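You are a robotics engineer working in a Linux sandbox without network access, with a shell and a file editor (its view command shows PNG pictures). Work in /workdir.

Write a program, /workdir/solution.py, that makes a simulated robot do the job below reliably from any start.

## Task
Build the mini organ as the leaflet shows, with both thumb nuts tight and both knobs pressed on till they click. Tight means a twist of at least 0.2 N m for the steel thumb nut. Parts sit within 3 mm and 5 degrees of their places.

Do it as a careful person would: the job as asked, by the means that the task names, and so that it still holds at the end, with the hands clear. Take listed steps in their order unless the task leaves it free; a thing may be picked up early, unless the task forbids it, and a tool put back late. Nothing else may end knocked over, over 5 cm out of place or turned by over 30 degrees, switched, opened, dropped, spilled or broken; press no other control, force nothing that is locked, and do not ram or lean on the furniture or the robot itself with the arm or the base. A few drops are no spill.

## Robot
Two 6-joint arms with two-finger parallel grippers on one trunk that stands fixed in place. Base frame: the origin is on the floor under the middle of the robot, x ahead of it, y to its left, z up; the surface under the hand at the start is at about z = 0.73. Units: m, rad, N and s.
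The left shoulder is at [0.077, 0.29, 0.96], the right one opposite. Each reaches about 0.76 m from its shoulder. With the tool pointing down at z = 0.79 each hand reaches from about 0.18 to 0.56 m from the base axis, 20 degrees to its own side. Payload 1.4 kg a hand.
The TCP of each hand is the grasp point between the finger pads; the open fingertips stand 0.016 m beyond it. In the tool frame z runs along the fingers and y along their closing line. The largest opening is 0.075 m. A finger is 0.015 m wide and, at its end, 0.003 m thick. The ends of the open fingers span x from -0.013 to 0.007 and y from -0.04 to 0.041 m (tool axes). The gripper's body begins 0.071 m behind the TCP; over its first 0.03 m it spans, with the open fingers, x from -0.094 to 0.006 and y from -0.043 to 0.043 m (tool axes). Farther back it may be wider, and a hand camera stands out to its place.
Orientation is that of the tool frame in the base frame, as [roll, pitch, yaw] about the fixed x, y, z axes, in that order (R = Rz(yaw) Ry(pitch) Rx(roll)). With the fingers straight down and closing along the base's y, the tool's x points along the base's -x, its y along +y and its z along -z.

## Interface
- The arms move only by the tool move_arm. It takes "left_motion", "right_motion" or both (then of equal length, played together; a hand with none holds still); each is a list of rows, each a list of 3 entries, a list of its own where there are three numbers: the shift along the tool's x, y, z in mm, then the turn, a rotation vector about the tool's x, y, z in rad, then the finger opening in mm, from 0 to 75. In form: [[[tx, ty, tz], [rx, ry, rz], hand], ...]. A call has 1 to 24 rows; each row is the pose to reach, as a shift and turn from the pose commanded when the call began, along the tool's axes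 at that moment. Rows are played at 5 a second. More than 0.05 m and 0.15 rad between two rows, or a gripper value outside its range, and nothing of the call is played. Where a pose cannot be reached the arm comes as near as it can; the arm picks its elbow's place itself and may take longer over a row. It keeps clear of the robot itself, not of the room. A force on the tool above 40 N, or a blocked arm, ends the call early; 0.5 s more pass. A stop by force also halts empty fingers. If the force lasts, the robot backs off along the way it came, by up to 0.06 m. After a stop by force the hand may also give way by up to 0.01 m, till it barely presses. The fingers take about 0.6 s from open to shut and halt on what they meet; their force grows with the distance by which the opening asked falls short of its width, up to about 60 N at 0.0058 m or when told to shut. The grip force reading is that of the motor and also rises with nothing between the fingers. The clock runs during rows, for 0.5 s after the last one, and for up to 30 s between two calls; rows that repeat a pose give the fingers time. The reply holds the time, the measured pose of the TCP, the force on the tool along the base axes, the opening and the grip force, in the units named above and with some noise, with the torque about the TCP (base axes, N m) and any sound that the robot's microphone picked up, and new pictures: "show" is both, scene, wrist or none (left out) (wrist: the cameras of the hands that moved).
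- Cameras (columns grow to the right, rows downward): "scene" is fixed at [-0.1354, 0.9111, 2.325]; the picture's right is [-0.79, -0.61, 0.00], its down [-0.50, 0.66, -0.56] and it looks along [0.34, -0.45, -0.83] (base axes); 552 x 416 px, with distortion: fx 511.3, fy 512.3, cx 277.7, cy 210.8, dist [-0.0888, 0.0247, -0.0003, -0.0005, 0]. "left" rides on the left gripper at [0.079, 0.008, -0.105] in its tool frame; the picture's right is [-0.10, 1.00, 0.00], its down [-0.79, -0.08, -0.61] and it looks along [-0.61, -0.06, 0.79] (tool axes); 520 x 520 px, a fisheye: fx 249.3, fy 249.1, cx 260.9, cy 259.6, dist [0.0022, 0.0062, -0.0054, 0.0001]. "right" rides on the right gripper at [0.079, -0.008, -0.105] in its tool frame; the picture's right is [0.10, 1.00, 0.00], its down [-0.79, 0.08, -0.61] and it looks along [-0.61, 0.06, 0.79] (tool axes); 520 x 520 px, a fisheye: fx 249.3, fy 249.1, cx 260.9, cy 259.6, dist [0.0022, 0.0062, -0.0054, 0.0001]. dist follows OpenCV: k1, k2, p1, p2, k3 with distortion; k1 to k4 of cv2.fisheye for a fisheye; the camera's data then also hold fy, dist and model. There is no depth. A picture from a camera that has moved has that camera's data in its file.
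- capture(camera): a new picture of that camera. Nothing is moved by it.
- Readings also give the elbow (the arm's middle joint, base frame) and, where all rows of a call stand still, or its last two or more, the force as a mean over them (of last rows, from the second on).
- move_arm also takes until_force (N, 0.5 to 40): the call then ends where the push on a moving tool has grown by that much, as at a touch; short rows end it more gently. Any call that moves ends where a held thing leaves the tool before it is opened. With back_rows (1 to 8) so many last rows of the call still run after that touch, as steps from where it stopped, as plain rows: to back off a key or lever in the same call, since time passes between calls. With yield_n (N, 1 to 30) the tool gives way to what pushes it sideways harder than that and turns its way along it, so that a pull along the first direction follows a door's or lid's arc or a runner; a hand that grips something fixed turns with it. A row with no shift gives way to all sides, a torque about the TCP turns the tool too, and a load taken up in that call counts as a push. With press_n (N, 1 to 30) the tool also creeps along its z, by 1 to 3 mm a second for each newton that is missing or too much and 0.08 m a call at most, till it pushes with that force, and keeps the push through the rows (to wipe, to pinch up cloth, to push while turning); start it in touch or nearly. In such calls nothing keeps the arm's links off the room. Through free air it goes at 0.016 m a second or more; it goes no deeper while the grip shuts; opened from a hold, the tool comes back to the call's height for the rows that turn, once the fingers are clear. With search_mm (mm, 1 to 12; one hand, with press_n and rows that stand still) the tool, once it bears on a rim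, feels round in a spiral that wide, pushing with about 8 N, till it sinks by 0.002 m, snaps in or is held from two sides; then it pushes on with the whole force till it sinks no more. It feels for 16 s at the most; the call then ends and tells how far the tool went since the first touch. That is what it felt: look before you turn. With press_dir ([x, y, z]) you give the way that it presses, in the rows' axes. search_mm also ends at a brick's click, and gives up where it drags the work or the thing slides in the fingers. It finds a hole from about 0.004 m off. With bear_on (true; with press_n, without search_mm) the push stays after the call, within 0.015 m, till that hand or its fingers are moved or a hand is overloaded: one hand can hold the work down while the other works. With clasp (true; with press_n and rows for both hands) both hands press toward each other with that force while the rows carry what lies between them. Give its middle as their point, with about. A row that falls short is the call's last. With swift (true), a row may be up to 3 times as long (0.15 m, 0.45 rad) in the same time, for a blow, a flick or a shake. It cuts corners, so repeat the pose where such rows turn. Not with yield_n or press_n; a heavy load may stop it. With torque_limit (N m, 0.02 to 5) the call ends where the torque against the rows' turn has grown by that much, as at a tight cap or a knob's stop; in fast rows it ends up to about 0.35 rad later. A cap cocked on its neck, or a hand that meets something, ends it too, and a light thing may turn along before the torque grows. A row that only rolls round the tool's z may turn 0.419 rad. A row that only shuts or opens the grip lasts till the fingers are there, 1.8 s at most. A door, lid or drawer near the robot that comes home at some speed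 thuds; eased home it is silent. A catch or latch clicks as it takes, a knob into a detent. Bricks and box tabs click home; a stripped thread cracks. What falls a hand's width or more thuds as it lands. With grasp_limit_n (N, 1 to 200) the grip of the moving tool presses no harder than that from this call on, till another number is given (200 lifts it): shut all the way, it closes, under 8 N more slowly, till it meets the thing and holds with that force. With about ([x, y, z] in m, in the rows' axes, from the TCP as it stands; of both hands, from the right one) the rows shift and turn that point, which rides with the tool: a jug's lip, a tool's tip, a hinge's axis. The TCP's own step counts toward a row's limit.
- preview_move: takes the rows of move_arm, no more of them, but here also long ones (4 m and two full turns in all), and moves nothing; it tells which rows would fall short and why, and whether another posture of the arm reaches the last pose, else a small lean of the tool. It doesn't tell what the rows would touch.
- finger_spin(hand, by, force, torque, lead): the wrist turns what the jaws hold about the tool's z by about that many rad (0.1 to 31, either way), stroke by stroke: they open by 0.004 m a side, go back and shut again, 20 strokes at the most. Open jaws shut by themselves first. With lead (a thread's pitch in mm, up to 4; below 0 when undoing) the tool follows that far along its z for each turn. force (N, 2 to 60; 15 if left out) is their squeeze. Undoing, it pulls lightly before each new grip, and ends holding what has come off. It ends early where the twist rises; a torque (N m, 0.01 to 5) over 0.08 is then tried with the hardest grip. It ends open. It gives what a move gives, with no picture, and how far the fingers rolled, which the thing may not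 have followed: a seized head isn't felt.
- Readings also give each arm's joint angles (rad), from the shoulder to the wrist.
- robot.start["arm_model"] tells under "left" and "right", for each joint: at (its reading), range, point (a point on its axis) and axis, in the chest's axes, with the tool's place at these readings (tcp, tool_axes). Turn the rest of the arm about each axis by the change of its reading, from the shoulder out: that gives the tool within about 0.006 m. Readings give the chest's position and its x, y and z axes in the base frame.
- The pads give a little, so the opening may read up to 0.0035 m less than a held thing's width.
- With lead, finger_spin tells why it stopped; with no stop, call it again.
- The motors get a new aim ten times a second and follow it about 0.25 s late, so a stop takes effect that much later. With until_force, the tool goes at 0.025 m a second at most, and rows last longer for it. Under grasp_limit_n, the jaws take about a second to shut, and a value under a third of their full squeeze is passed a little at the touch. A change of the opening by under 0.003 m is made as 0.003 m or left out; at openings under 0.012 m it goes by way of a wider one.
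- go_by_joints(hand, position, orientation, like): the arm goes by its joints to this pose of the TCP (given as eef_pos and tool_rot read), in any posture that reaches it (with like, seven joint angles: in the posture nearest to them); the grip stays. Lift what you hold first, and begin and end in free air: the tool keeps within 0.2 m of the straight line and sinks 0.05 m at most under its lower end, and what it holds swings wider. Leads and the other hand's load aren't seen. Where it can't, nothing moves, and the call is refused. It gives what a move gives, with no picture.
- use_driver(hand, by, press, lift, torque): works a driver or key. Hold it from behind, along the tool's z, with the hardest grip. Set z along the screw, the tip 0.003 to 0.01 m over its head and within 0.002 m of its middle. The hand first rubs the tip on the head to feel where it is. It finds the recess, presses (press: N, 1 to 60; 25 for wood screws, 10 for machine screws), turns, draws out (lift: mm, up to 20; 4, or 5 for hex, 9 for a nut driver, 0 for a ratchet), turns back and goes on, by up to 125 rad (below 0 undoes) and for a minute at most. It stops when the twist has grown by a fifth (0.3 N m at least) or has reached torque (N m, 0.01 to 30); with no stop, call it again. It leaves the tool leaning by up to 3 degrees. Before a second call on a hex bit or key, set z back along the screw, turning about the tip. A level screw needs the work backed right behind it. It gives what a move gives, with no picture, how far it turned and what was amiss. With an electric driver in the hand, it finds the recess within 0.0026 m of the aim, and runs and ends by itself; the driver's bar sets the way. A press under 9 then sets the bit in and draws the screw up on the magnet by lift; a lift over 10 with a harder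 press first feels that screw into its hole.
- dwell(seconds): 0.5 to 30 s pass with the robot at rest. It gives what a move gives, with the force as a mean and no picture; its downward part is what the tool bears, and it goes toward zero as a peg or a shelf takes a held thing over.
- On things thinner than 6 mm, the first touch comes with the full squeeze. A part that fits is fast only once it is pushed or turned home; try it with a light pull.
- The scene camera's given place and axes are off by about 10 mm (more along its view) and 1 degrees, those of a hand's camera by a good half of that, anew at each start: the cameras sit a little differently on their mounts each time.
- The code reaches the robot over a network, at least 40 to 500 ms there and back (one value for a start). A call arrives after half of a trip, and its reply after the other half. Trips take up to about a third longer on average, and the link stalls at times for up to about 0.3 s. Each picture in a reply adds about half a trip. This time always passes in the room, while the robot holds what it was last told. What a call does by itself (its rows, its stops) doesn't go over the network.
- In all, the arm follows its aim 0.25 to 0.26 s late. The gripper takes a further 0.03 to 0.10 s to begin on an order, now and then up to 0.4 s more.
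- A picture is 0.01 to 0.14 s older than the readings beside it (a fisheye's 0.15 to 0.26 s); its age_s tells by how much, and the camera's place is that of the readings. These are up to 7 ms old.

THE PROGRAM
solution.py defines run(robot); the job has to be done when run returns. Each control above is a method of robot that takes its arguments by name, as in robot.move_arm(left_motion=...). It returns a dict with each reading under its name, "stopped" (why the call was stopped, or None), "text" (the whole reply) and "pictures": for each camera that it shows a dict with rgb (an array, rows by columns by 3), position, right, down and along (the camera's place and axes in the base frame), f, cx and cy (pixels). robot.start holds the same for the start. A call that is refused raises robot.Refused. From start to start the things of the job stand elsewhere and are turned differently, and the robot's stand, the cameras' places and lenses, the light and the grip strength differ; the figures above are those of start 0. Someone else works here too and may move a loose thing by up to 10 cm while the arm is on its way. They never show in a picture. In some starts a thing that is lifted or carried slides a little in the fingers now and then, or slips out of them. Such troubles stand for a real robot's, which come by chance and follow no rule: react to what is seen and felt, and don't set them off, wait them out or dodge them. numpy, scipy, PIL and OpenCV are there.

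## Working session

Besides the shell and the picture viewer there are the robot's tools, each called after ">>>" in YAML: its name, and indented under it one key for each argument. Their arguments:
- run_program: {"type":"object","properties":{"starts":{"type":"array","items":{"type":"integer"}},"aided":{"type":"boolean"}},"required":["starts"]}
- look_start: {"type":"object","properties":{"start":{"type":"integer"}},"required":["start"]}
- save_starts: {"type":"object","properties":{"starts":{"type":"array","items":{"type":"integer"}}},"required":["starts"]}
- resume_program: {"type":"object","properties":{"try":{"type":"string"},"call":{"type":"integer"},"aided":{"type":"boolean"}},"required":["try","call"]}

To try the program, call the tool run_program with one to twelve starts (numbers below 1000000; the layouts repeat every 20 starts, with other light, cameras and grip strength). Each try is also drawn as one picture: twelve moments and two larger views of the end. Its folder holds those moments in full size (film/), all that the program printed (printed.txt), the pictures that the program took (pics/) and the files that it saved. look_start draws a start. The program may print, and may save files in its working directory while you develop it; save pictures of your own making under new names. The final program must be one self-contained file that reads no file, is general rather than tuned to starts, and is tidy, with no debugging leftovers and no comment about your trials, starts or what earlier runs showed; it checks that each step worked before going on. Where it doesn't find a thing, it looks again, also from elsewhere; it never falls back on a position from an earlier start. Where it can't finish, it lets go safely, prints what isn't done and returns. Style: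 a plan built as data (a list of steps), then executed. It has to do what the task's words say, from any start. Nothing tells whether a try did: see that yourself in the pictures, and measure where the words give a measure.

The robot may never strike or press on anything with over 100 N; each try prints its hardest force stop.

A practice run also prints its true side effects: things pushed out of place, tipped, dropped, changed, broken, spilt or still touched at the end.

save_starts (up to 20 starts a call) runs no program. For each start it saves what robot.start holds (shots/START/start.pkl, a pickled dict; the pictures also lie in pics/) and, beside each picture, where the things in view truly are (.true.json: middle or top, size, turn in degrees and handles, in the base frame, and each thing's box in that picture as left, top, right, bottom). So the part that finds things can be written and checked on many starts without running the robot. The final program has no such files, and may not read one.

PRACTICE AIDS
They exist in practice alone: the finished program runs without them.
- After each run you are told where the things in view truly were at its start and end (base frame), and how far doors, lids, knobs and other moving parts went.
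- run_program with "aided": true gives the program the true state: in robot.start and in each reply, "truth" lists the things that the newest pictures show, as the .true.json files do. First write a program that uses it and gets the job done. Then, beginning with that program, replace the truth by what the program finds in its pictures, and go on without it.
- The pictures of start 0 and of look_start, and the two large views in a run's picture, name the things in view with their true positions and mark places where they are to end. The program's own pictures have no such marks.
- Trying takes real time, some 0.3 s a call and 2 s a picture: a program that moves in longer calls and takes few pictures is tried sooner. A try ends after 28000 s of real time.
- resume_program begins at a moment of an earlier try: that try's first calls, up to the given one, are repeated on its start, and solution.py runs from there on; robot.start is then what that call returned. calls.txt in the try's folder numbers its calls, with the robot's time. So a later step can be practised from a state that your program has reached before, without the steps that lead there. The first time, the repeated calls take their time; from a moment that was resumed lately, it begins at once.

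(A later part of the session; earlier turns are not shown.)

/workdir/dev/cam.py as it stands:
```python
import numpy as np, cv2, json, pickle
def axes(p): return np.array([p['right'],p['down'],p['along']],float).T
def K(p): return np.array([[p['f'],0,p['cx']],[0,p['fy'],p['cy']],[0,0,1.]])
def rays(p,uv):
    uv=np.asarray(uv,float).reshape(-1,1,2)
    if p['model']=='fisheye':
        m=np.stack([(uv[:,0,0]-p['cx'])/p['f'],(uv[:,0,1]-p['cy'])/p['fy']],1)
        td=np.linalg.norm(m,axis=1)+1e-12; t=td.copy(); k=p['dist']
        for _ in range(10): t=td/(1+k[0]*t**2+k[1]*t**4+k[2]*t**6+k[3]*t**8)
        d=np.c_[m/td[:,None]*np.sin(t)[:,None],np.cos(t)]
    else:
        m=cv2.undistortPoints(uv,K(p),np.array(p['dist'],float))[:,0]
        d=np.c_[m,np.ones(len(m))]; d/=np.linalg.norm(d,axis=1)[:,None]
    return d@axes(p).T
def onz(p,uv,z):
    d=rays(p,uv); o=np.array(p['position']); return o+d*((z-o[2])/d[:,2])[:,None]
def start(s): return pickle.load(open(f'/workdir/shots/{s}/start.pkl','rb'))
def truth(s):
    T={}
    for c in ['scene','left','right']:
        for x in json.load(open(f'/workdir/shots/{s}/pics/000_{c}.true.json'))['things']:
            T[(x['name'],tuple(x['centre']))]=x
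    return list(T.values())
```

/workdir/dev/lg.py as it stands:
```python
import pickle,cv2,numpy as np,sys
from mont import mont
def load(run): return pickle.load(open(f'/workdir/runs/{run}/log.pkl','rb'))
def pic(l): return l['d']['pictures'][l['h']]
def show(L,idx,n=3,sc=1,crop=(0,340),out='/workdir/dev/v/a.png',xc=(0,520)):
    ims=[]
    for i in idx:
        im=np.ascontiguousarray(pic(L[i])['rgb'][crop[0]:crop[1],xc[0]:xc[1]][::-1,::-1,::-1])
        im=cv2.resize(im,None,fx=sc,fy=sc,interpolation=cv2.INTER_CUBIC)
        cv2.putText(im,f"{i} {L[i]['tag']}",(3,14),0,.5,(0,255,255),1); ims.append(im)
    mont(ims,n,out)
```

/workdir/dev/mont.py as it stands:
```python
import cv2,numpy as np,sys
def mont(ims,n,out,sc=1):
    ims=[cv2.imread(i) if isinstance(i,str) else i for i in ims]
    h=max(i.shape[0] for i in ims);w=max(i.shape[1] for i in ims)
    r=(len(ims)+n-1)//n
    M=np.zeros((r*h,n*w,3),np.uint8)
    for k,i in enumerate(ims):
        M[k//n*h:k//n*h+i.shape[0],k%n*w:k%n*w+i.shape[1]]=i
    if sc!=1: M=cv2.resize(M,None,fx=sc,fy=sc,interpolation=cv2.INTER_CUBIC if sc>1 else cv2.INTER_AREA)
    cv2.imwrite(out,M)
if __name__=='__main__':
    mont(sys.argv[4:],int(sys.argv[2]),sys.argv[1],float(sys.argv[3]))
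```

View /workdir/dev/v/a.png

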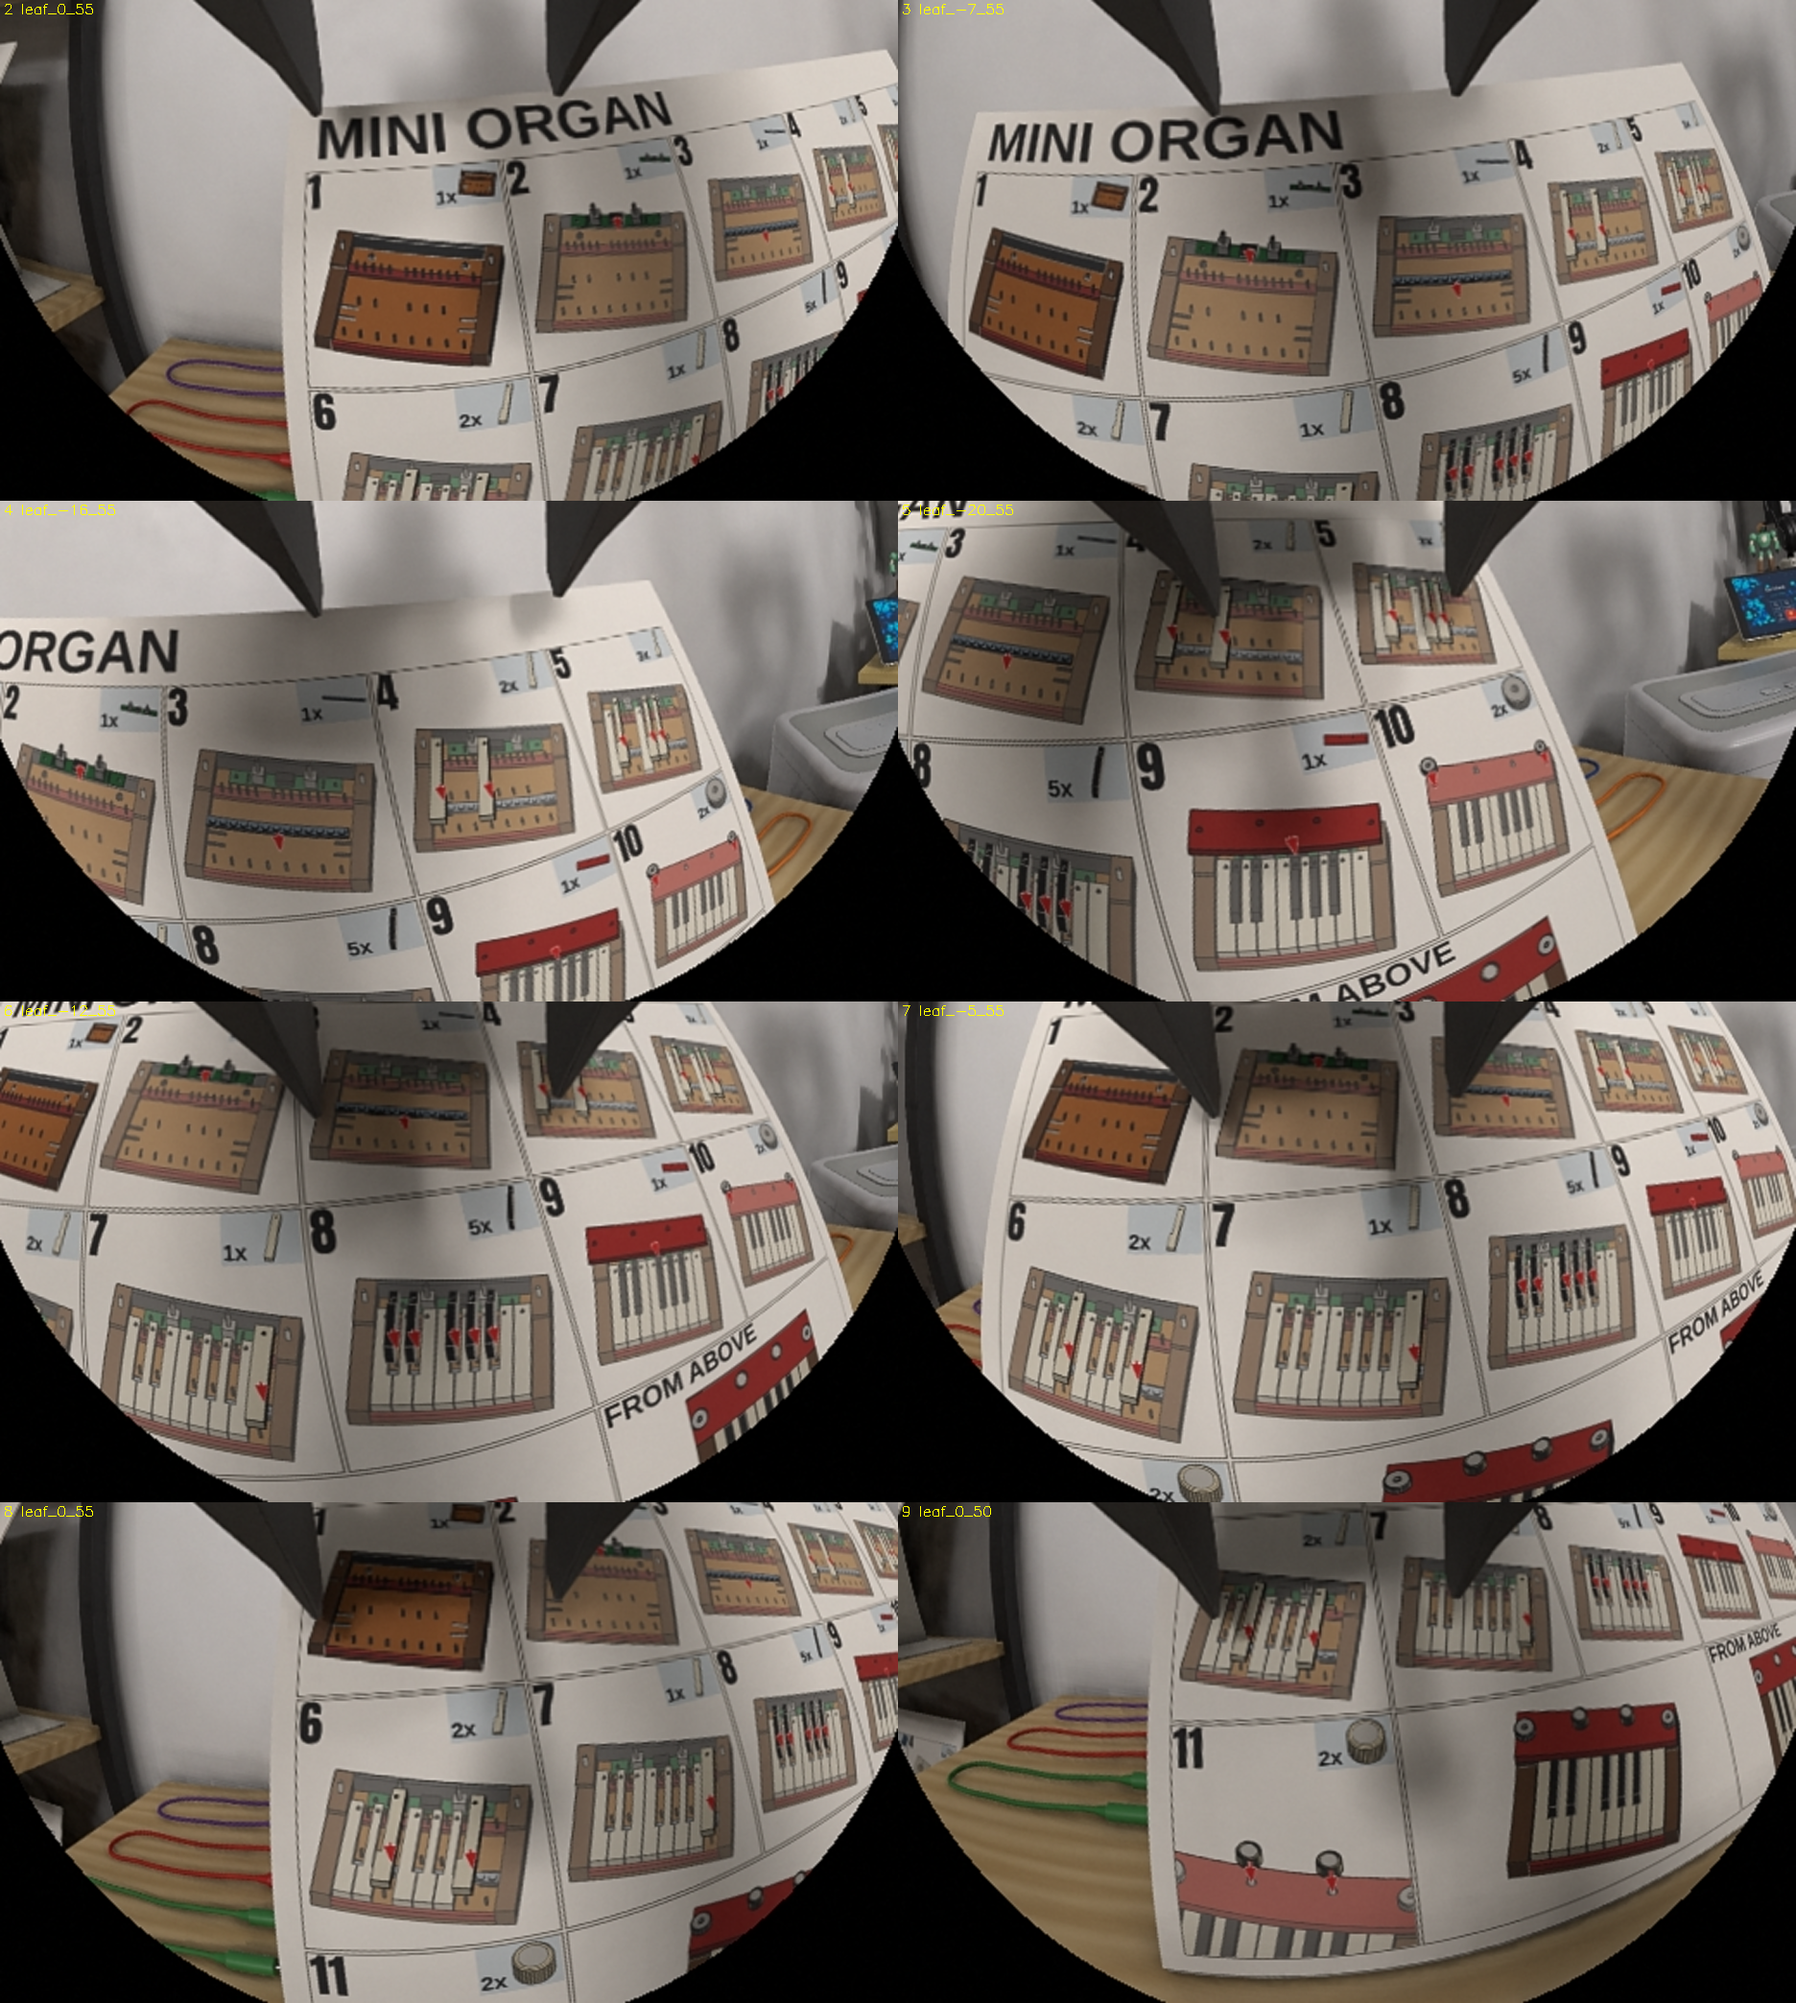

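View /workdir/dev/v/b.png

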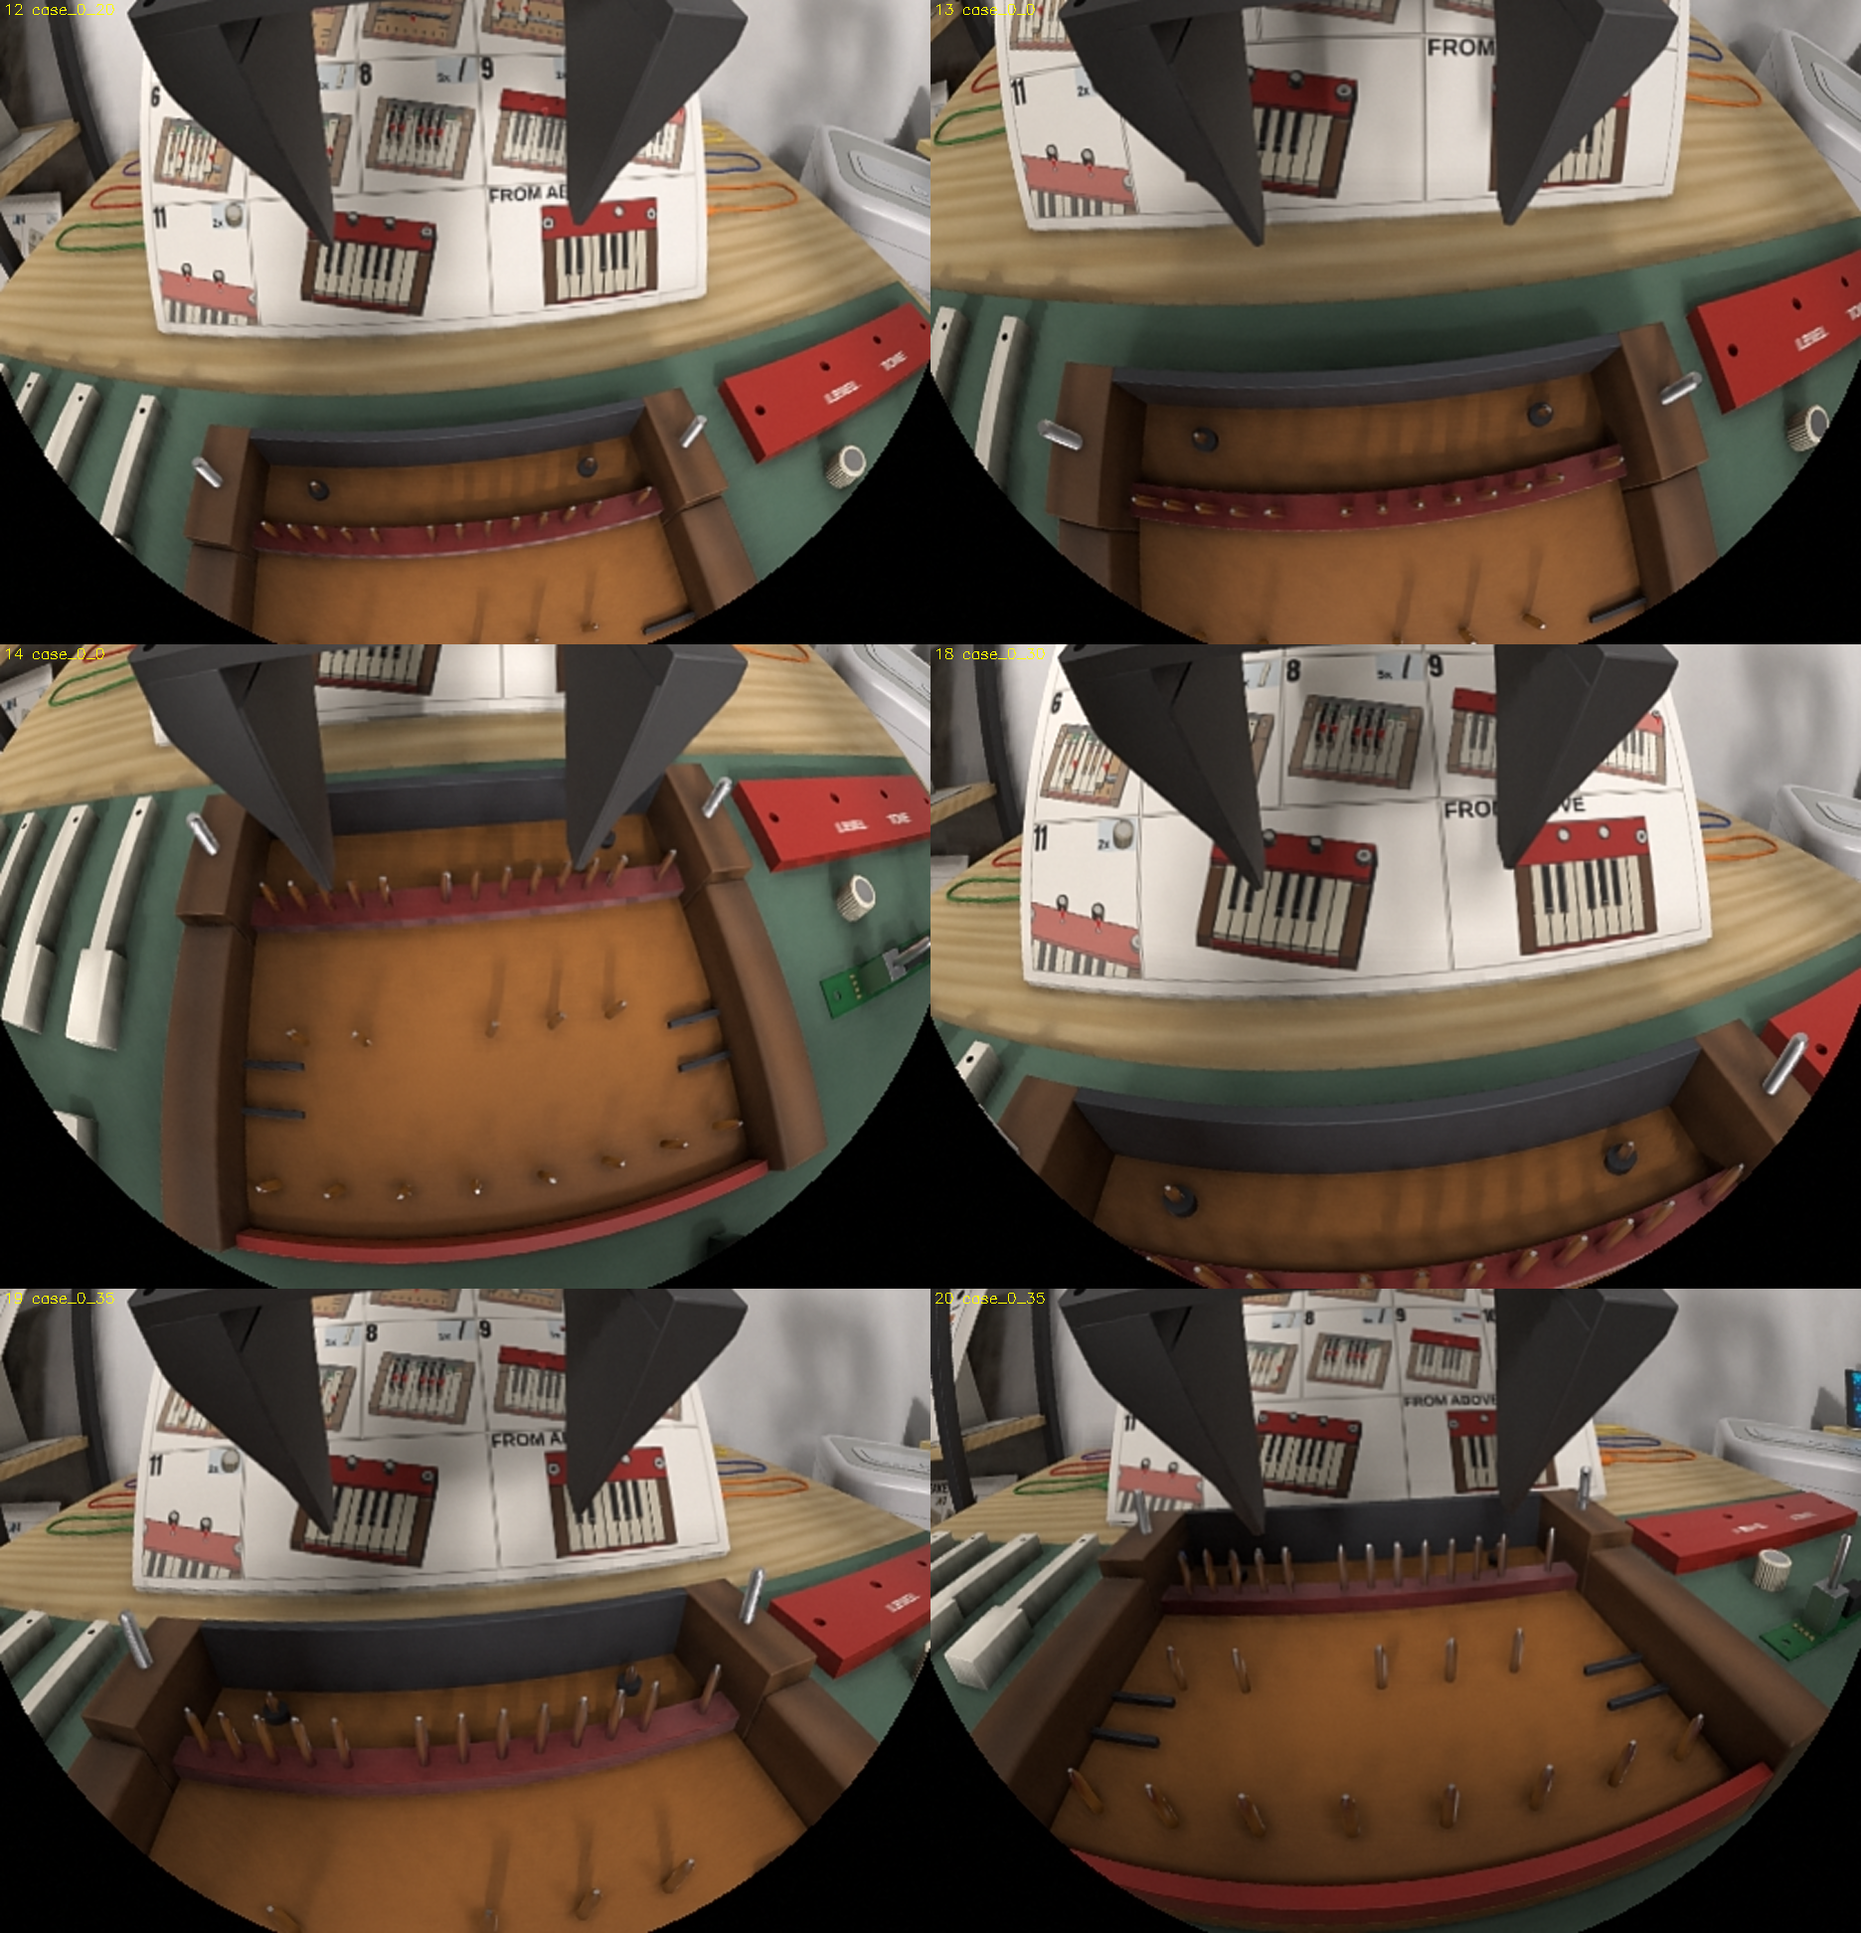

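```bash
cd /workdir/dev; python3 - <<'E'
from lg import *
L=load('004_start11')
show(L,[35,41,42,44,45,46],2,1.7,(0,290))
show(L,[49,51,52,53,54,57,59,61,65,66],2,1.5,(0,270),out='v/b.png')
E
```

```text
(no output)
```

View /workdir/dev/v/a.png

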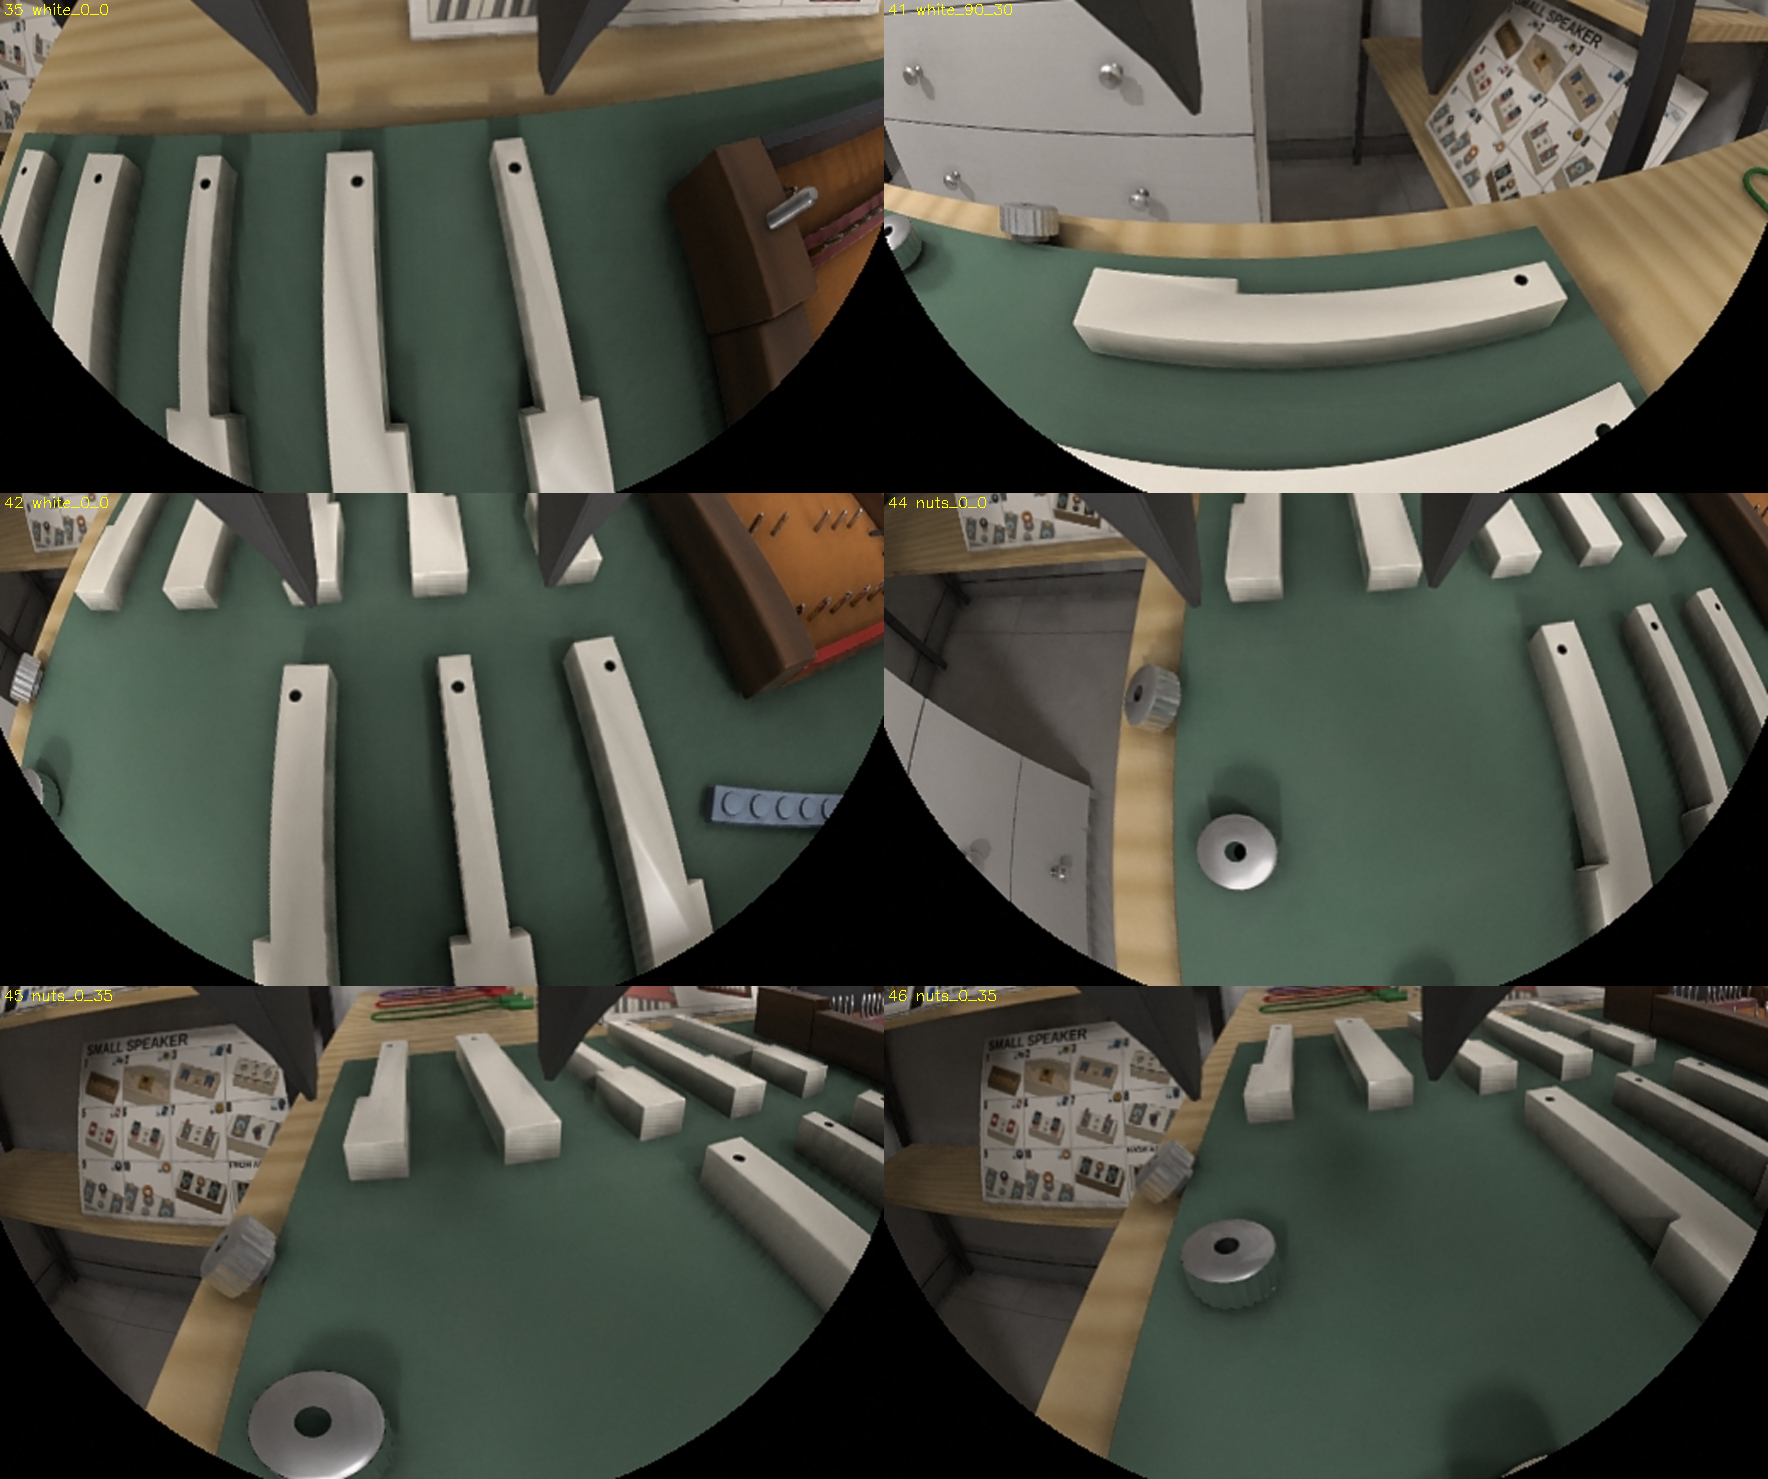

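View /workdir/dev/v/b.png

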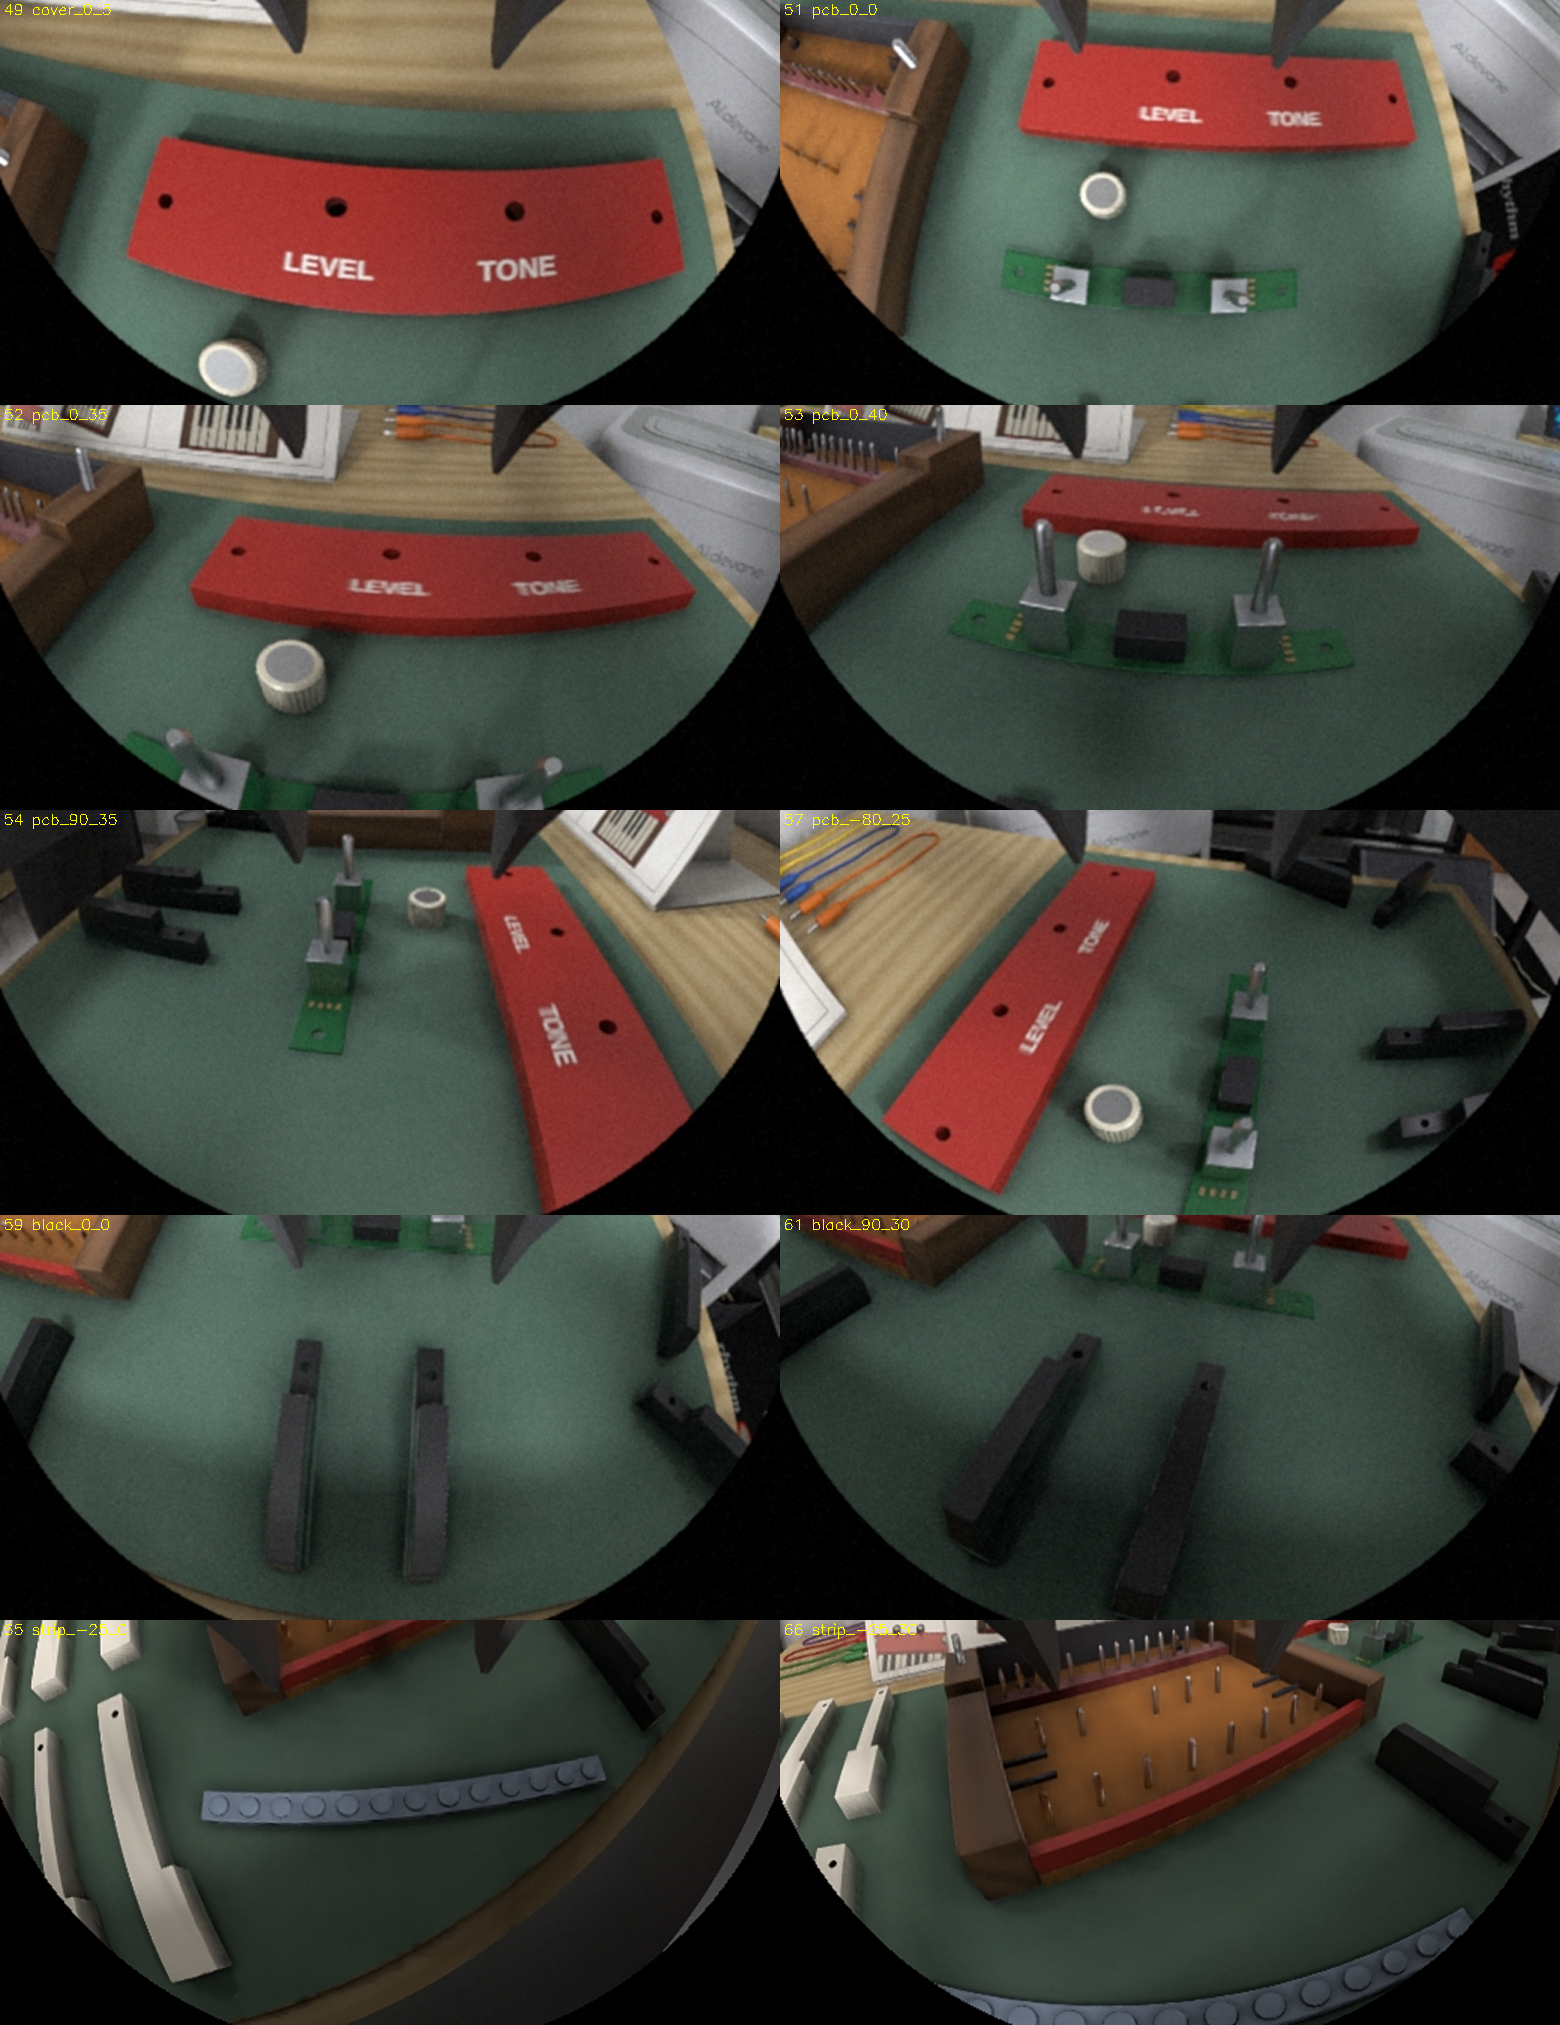

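```bash
cd /workdir/dev; cat > ba0.py <<'E'
from lg import *
import cam
from scipy.optimize import least_squares
from scipy.spatial.transform import Rotation as Rot
np.set_printoptions(precision=2,suppress=True,linewidth=200)
L=load('004_start11')
def proj(p,R,t,X):
    Y=(X-t)@R; r=np.hypot(Y[:,0],Y[:,1]); th=np.arctan2(r,Y[:,2]); k=p['dist']
    td=th*(1+k[0]*th**2+k[1]*th**4+k[2]*th**6+k[3]*th**8)
    return np.c_[p['cx']+p['f']*td*Y[:,0]/r,p['cy']+p['fy']*td*Y[:,1]/r]
org={12:(0,0),13:(936,0),14:(0,648),18:(936,648),19:(0,1296),20:(936,1296)}
A={14:dict(w0=(260,1196),w1=(329,1201),w2=(402,1203),w3=(480,1197),w4=(557,1187),w5=(627,1170),w6=(688,1151),w7=(744,1130),
 b0=(291,1039),b1=(358,1040),b2=(497,1031),b3=(564,1020),b4=(626,1009),
 p0=(263,890),p1=(292,888),p3=(354,886),p4=(386,883),p5=(449,878),p6=(480,876),p7=(511,873),p8=(542,870),p9=(571,868),p10=(601,865),p11=(628,861),p12=(677,856),
 sl=(193,823),sr=(731,787),slb=(215,854),srb=(713,816),clb=(195,801),clf=(177,918),crb=(718,768),crf=(755,877),crfi=(708,884),crbi=(676,768),flo=(173,1251),fro=(831,1152),fri=(789,1176),lipl=(238,1246),lipr=(772,1176),lipl2=(239,1235),ribl1=(306,1072),ribl2=(307,1122),ribr1=(672,1028),ribr2=(683,1073),railL=(253,932),railR=(688,895)),
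 20:dict(w0=(1078,1781),w1=(1156,1797),w2=(1250,1806),w3=(1356,1807),w4=(1461,1797),w5=(1559,1777),w6=(1643,1752),w7=(1710,1725),
 b0=(1177,1658),b1=(1243,1660),b2=(1389,1656),b3=(1460,1649),b4=(1528,1639),
 p0=(1189,1562),p1=(1213,1560),p2=(1239,1559),p3=(1266,1558),p4=(1294,1557),p5=(1349,1555),p6=(1377,1554),p7=(1406,1551),p8=(1434,1550),p9=(1461,1548),p10=(1487,1546),p11=(1513,1544),p12=(1561,1538),sl=(1145,1501),sr=(1595,1476),clf=(1105,1568),crf=(1643,1534),ribl1=(1181,1709),ribl2=(1165,1749),ribr1=(1595,1676),ribr2=(1620,1714),lipr=(1783,1781),railL=(1168,1609),railR=(1585,1585),w3b=(1359,1843),b2b=(1391,1694),p5b=(1351,1595)),
 13:dict(sl=(1051,432),sr=(1706,381),slb=(1081,444),srb=(1678,398),clb=(1073,364),clf=(1052,518),crb=(1673,325),crf=(1718,459),crbi=(1629,335),crfi=(1667,483),postl=(1208,436),postr=(1554,410),railL=(1138,517),railR=(1636,478),p0=(1142,503),p12=(1630,462),p5=(1353,516),b4=(1552,630),ribr1=(1601,620)),
 19:dict(sl=(127,1626),sr=(762,1581),slb=(146,1673),srb=(751,1627),clb=(152,1626),clf=(83,1729),crb=(726,1588),crf=(821,1665),crfi=(761,1687),crbi=(686,1597),postl=(271,1703),postr=(636,1674),railL=(175,1772),railR=(743,1726),p0=(190,1719),p1=(224,1722),p2=(260,1725),p3=(298,1728),p4=(337,1730),p5=(422,1727),p6=(465,1724),p7=(507,1719),p8=(549,1714),p9=(587,1708),p10=(625,1700),p11=(660,1692),p12=(723,1675),b3=(600,1902),b4=(696,1872),p5b=(426,1774)),
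 18:dict(sr=(1811,1045),srb=(1782,1092),clb=(1033,1082),crb=(1752,1025),crbi=(1705,1042),postl=(1174,1195),postr=(1641,1150),p12=(1751,1173))}
A[14].update(w3b=(480,1189),b2b=(494,1039),p5b=(449,903))
names=sorted({n for a in A.values() for n in a if sum(n in b for b in A.values())>1})
ids=list(A)
def uv(i,xy): return np.array([519.5-(xy[0]-org[i][0]+.5)/1.8,359.5-(xy[1]-org[i][1]+.5)/1.8])
C=np.array([.385,.123,.738])
X0=np.array([np.mean([cam.onz(pic(L[i]),uv(i,A[i][n]),.765)[0] for i in ids if n in A[i]],0) for n in names])
def pose(i,x):
    p=pic(L[i]); return Rot.from_rotvec(x[:3]).as_matrix()@Rot.from_matrix(cam.axes(p)).as_matrix(),p['position']+x[3:]
def res(x):
    X=x[6*len(ids):].reshape(-1,3);D=dict(zip(names,(X-C)*1000));r=[]
    for k,i in enumerate(ids):
        R,t=pose(i,x[6*k:6*k+6]); ns=[n for n in A[i] if n in names]
        r+=list((proj(pic(L[i]),R,t,X[[names.index(n) for n in ns]])-[uv(i,A[i][n]) for n in ns]).ravel())
    r+=[D['clb'][1]-118,D['clf'][1]-118,D['crb'][1]+118,D['crf'][1]+118,D['clb'][0]-92,D['crb'][0]-92,D['sl'][2]-62,D['sr'][2]-62]
    r+=[3*(D['clb'][2]-D['clf'][2]),3*(D['crb'][2]-D['crf'][2]),3*(D['w3b'][2]-D['b2b'][2]),3*(D['ribl1'][2]-D['ribl2'][2])]
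    return np.array(r)
s=least_squares(res,np.r_[np.zeros(6*len(ids)),X0.ravel()],loss='soft_l1',x_scale='jac')
print(np.sqrt(np.mean(s.fun**2)))
X=s.x[6*len(ids):].reshape(-1,3)
print('; '.join(f'{n} {np.round((x-C)*1000,1)}' for n,x in zip(names,X)))
for k,i in enumerate(ids): print(i,np.degrees(s.x[6*k:6*k+3]),s.x[6*k+3:6*k+6]*1000)
E
python3 ba0.py
```

```text
0.8043245460508958
b0 [-8.6 70.5 29.5]; b1 [-9.1 46.8 29.9]; b2 [-9.3  0.1 29.5]; b2b [-9.3 -0.1 12.4]; b3 [ -9.  -22.9  29.2]; b4 [ -9.3 -46.2  29.7]; clb [ 92.1 118.7  41.7]; clf [ 32.4 117.3  41.7]; crb [  91.9 -118.1   41.6]; crbi [ 92.6 -96.1  41.1]; crf [  32.5 -117.9   41.6]; crfi [ 33.1 -91.3  40.9]; lipr [-90.2 -94.8  24.2]; p0 [45.2 81.5 39.8]; p1 [46.1 70.2 39.5]; p10 [ 45.8 -47.1  39.1]; p11 [ 46.5 -59.3  38.5]; p12 [ 45.  -81.5  40.1]; p2 [46.6 58.6 39.3]; p3 [44.8 46.2 40.5]; p4 [45.  34.7 40.3]; p5 [44.8 11.7 40.6]; p5b [44.1 12.  20.9]; p6 [45.9 -0.  39.3]; p7 [ 45.7 -11.7  39.8]; p8 [ 46.2 -23.7  39. ]; p9 [ 45.8 -35.1  39.1]; postl [73.2 66.  22.9]; postr [ 73.2 -66.1  23. ]; railL [38.8 93.9 19. ]; railR [ 37.5 -94.2  18.1]; ribl1 [-19.   69.7  15.8]; ribl2 [-37.7  69.8  15.9]; ribr1 [-17.7 -70.5  14. ]; ribr2 [-37.  -71.   13.1]; sl [ 61.9 105.7  62. ]; slb [ 62.1 106.2  42.2]; sr [  62.1 -106.1   62. ]; srb [  62.2 -107.    42.2]; w0 [-64.9  82.4  30.4]; w1 [-64.7  59.2  29.8]; w2 [-64.8  35.7  30.3]; w3 [-64.8  11.9  29.8]; w3b [-65.3  12.3  12.4]; w4 [-65.3 -11.5  30.4]; w5 [-65.1 -35.   30.1]; w6 [-65.2 -58.1  30.3]; w7 [-65.2 -81.3  30.7]
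14 [-0.84  2.21 -0.33] [-15.19   7.13 -17.77]
20 [-2.05 -1.65 -1.25] [ 2.76 -3.18  4.44]
13 [-3.73 -5.82 -0.54] [ 7.13 -3.72  0.35]
19 [-2.08 -2.34 -1.45] [ 2.59 -1.52  2.21]
18 [-1.19 -3.29 -0.76] [ 0.77 -4.73 -0.07]
```

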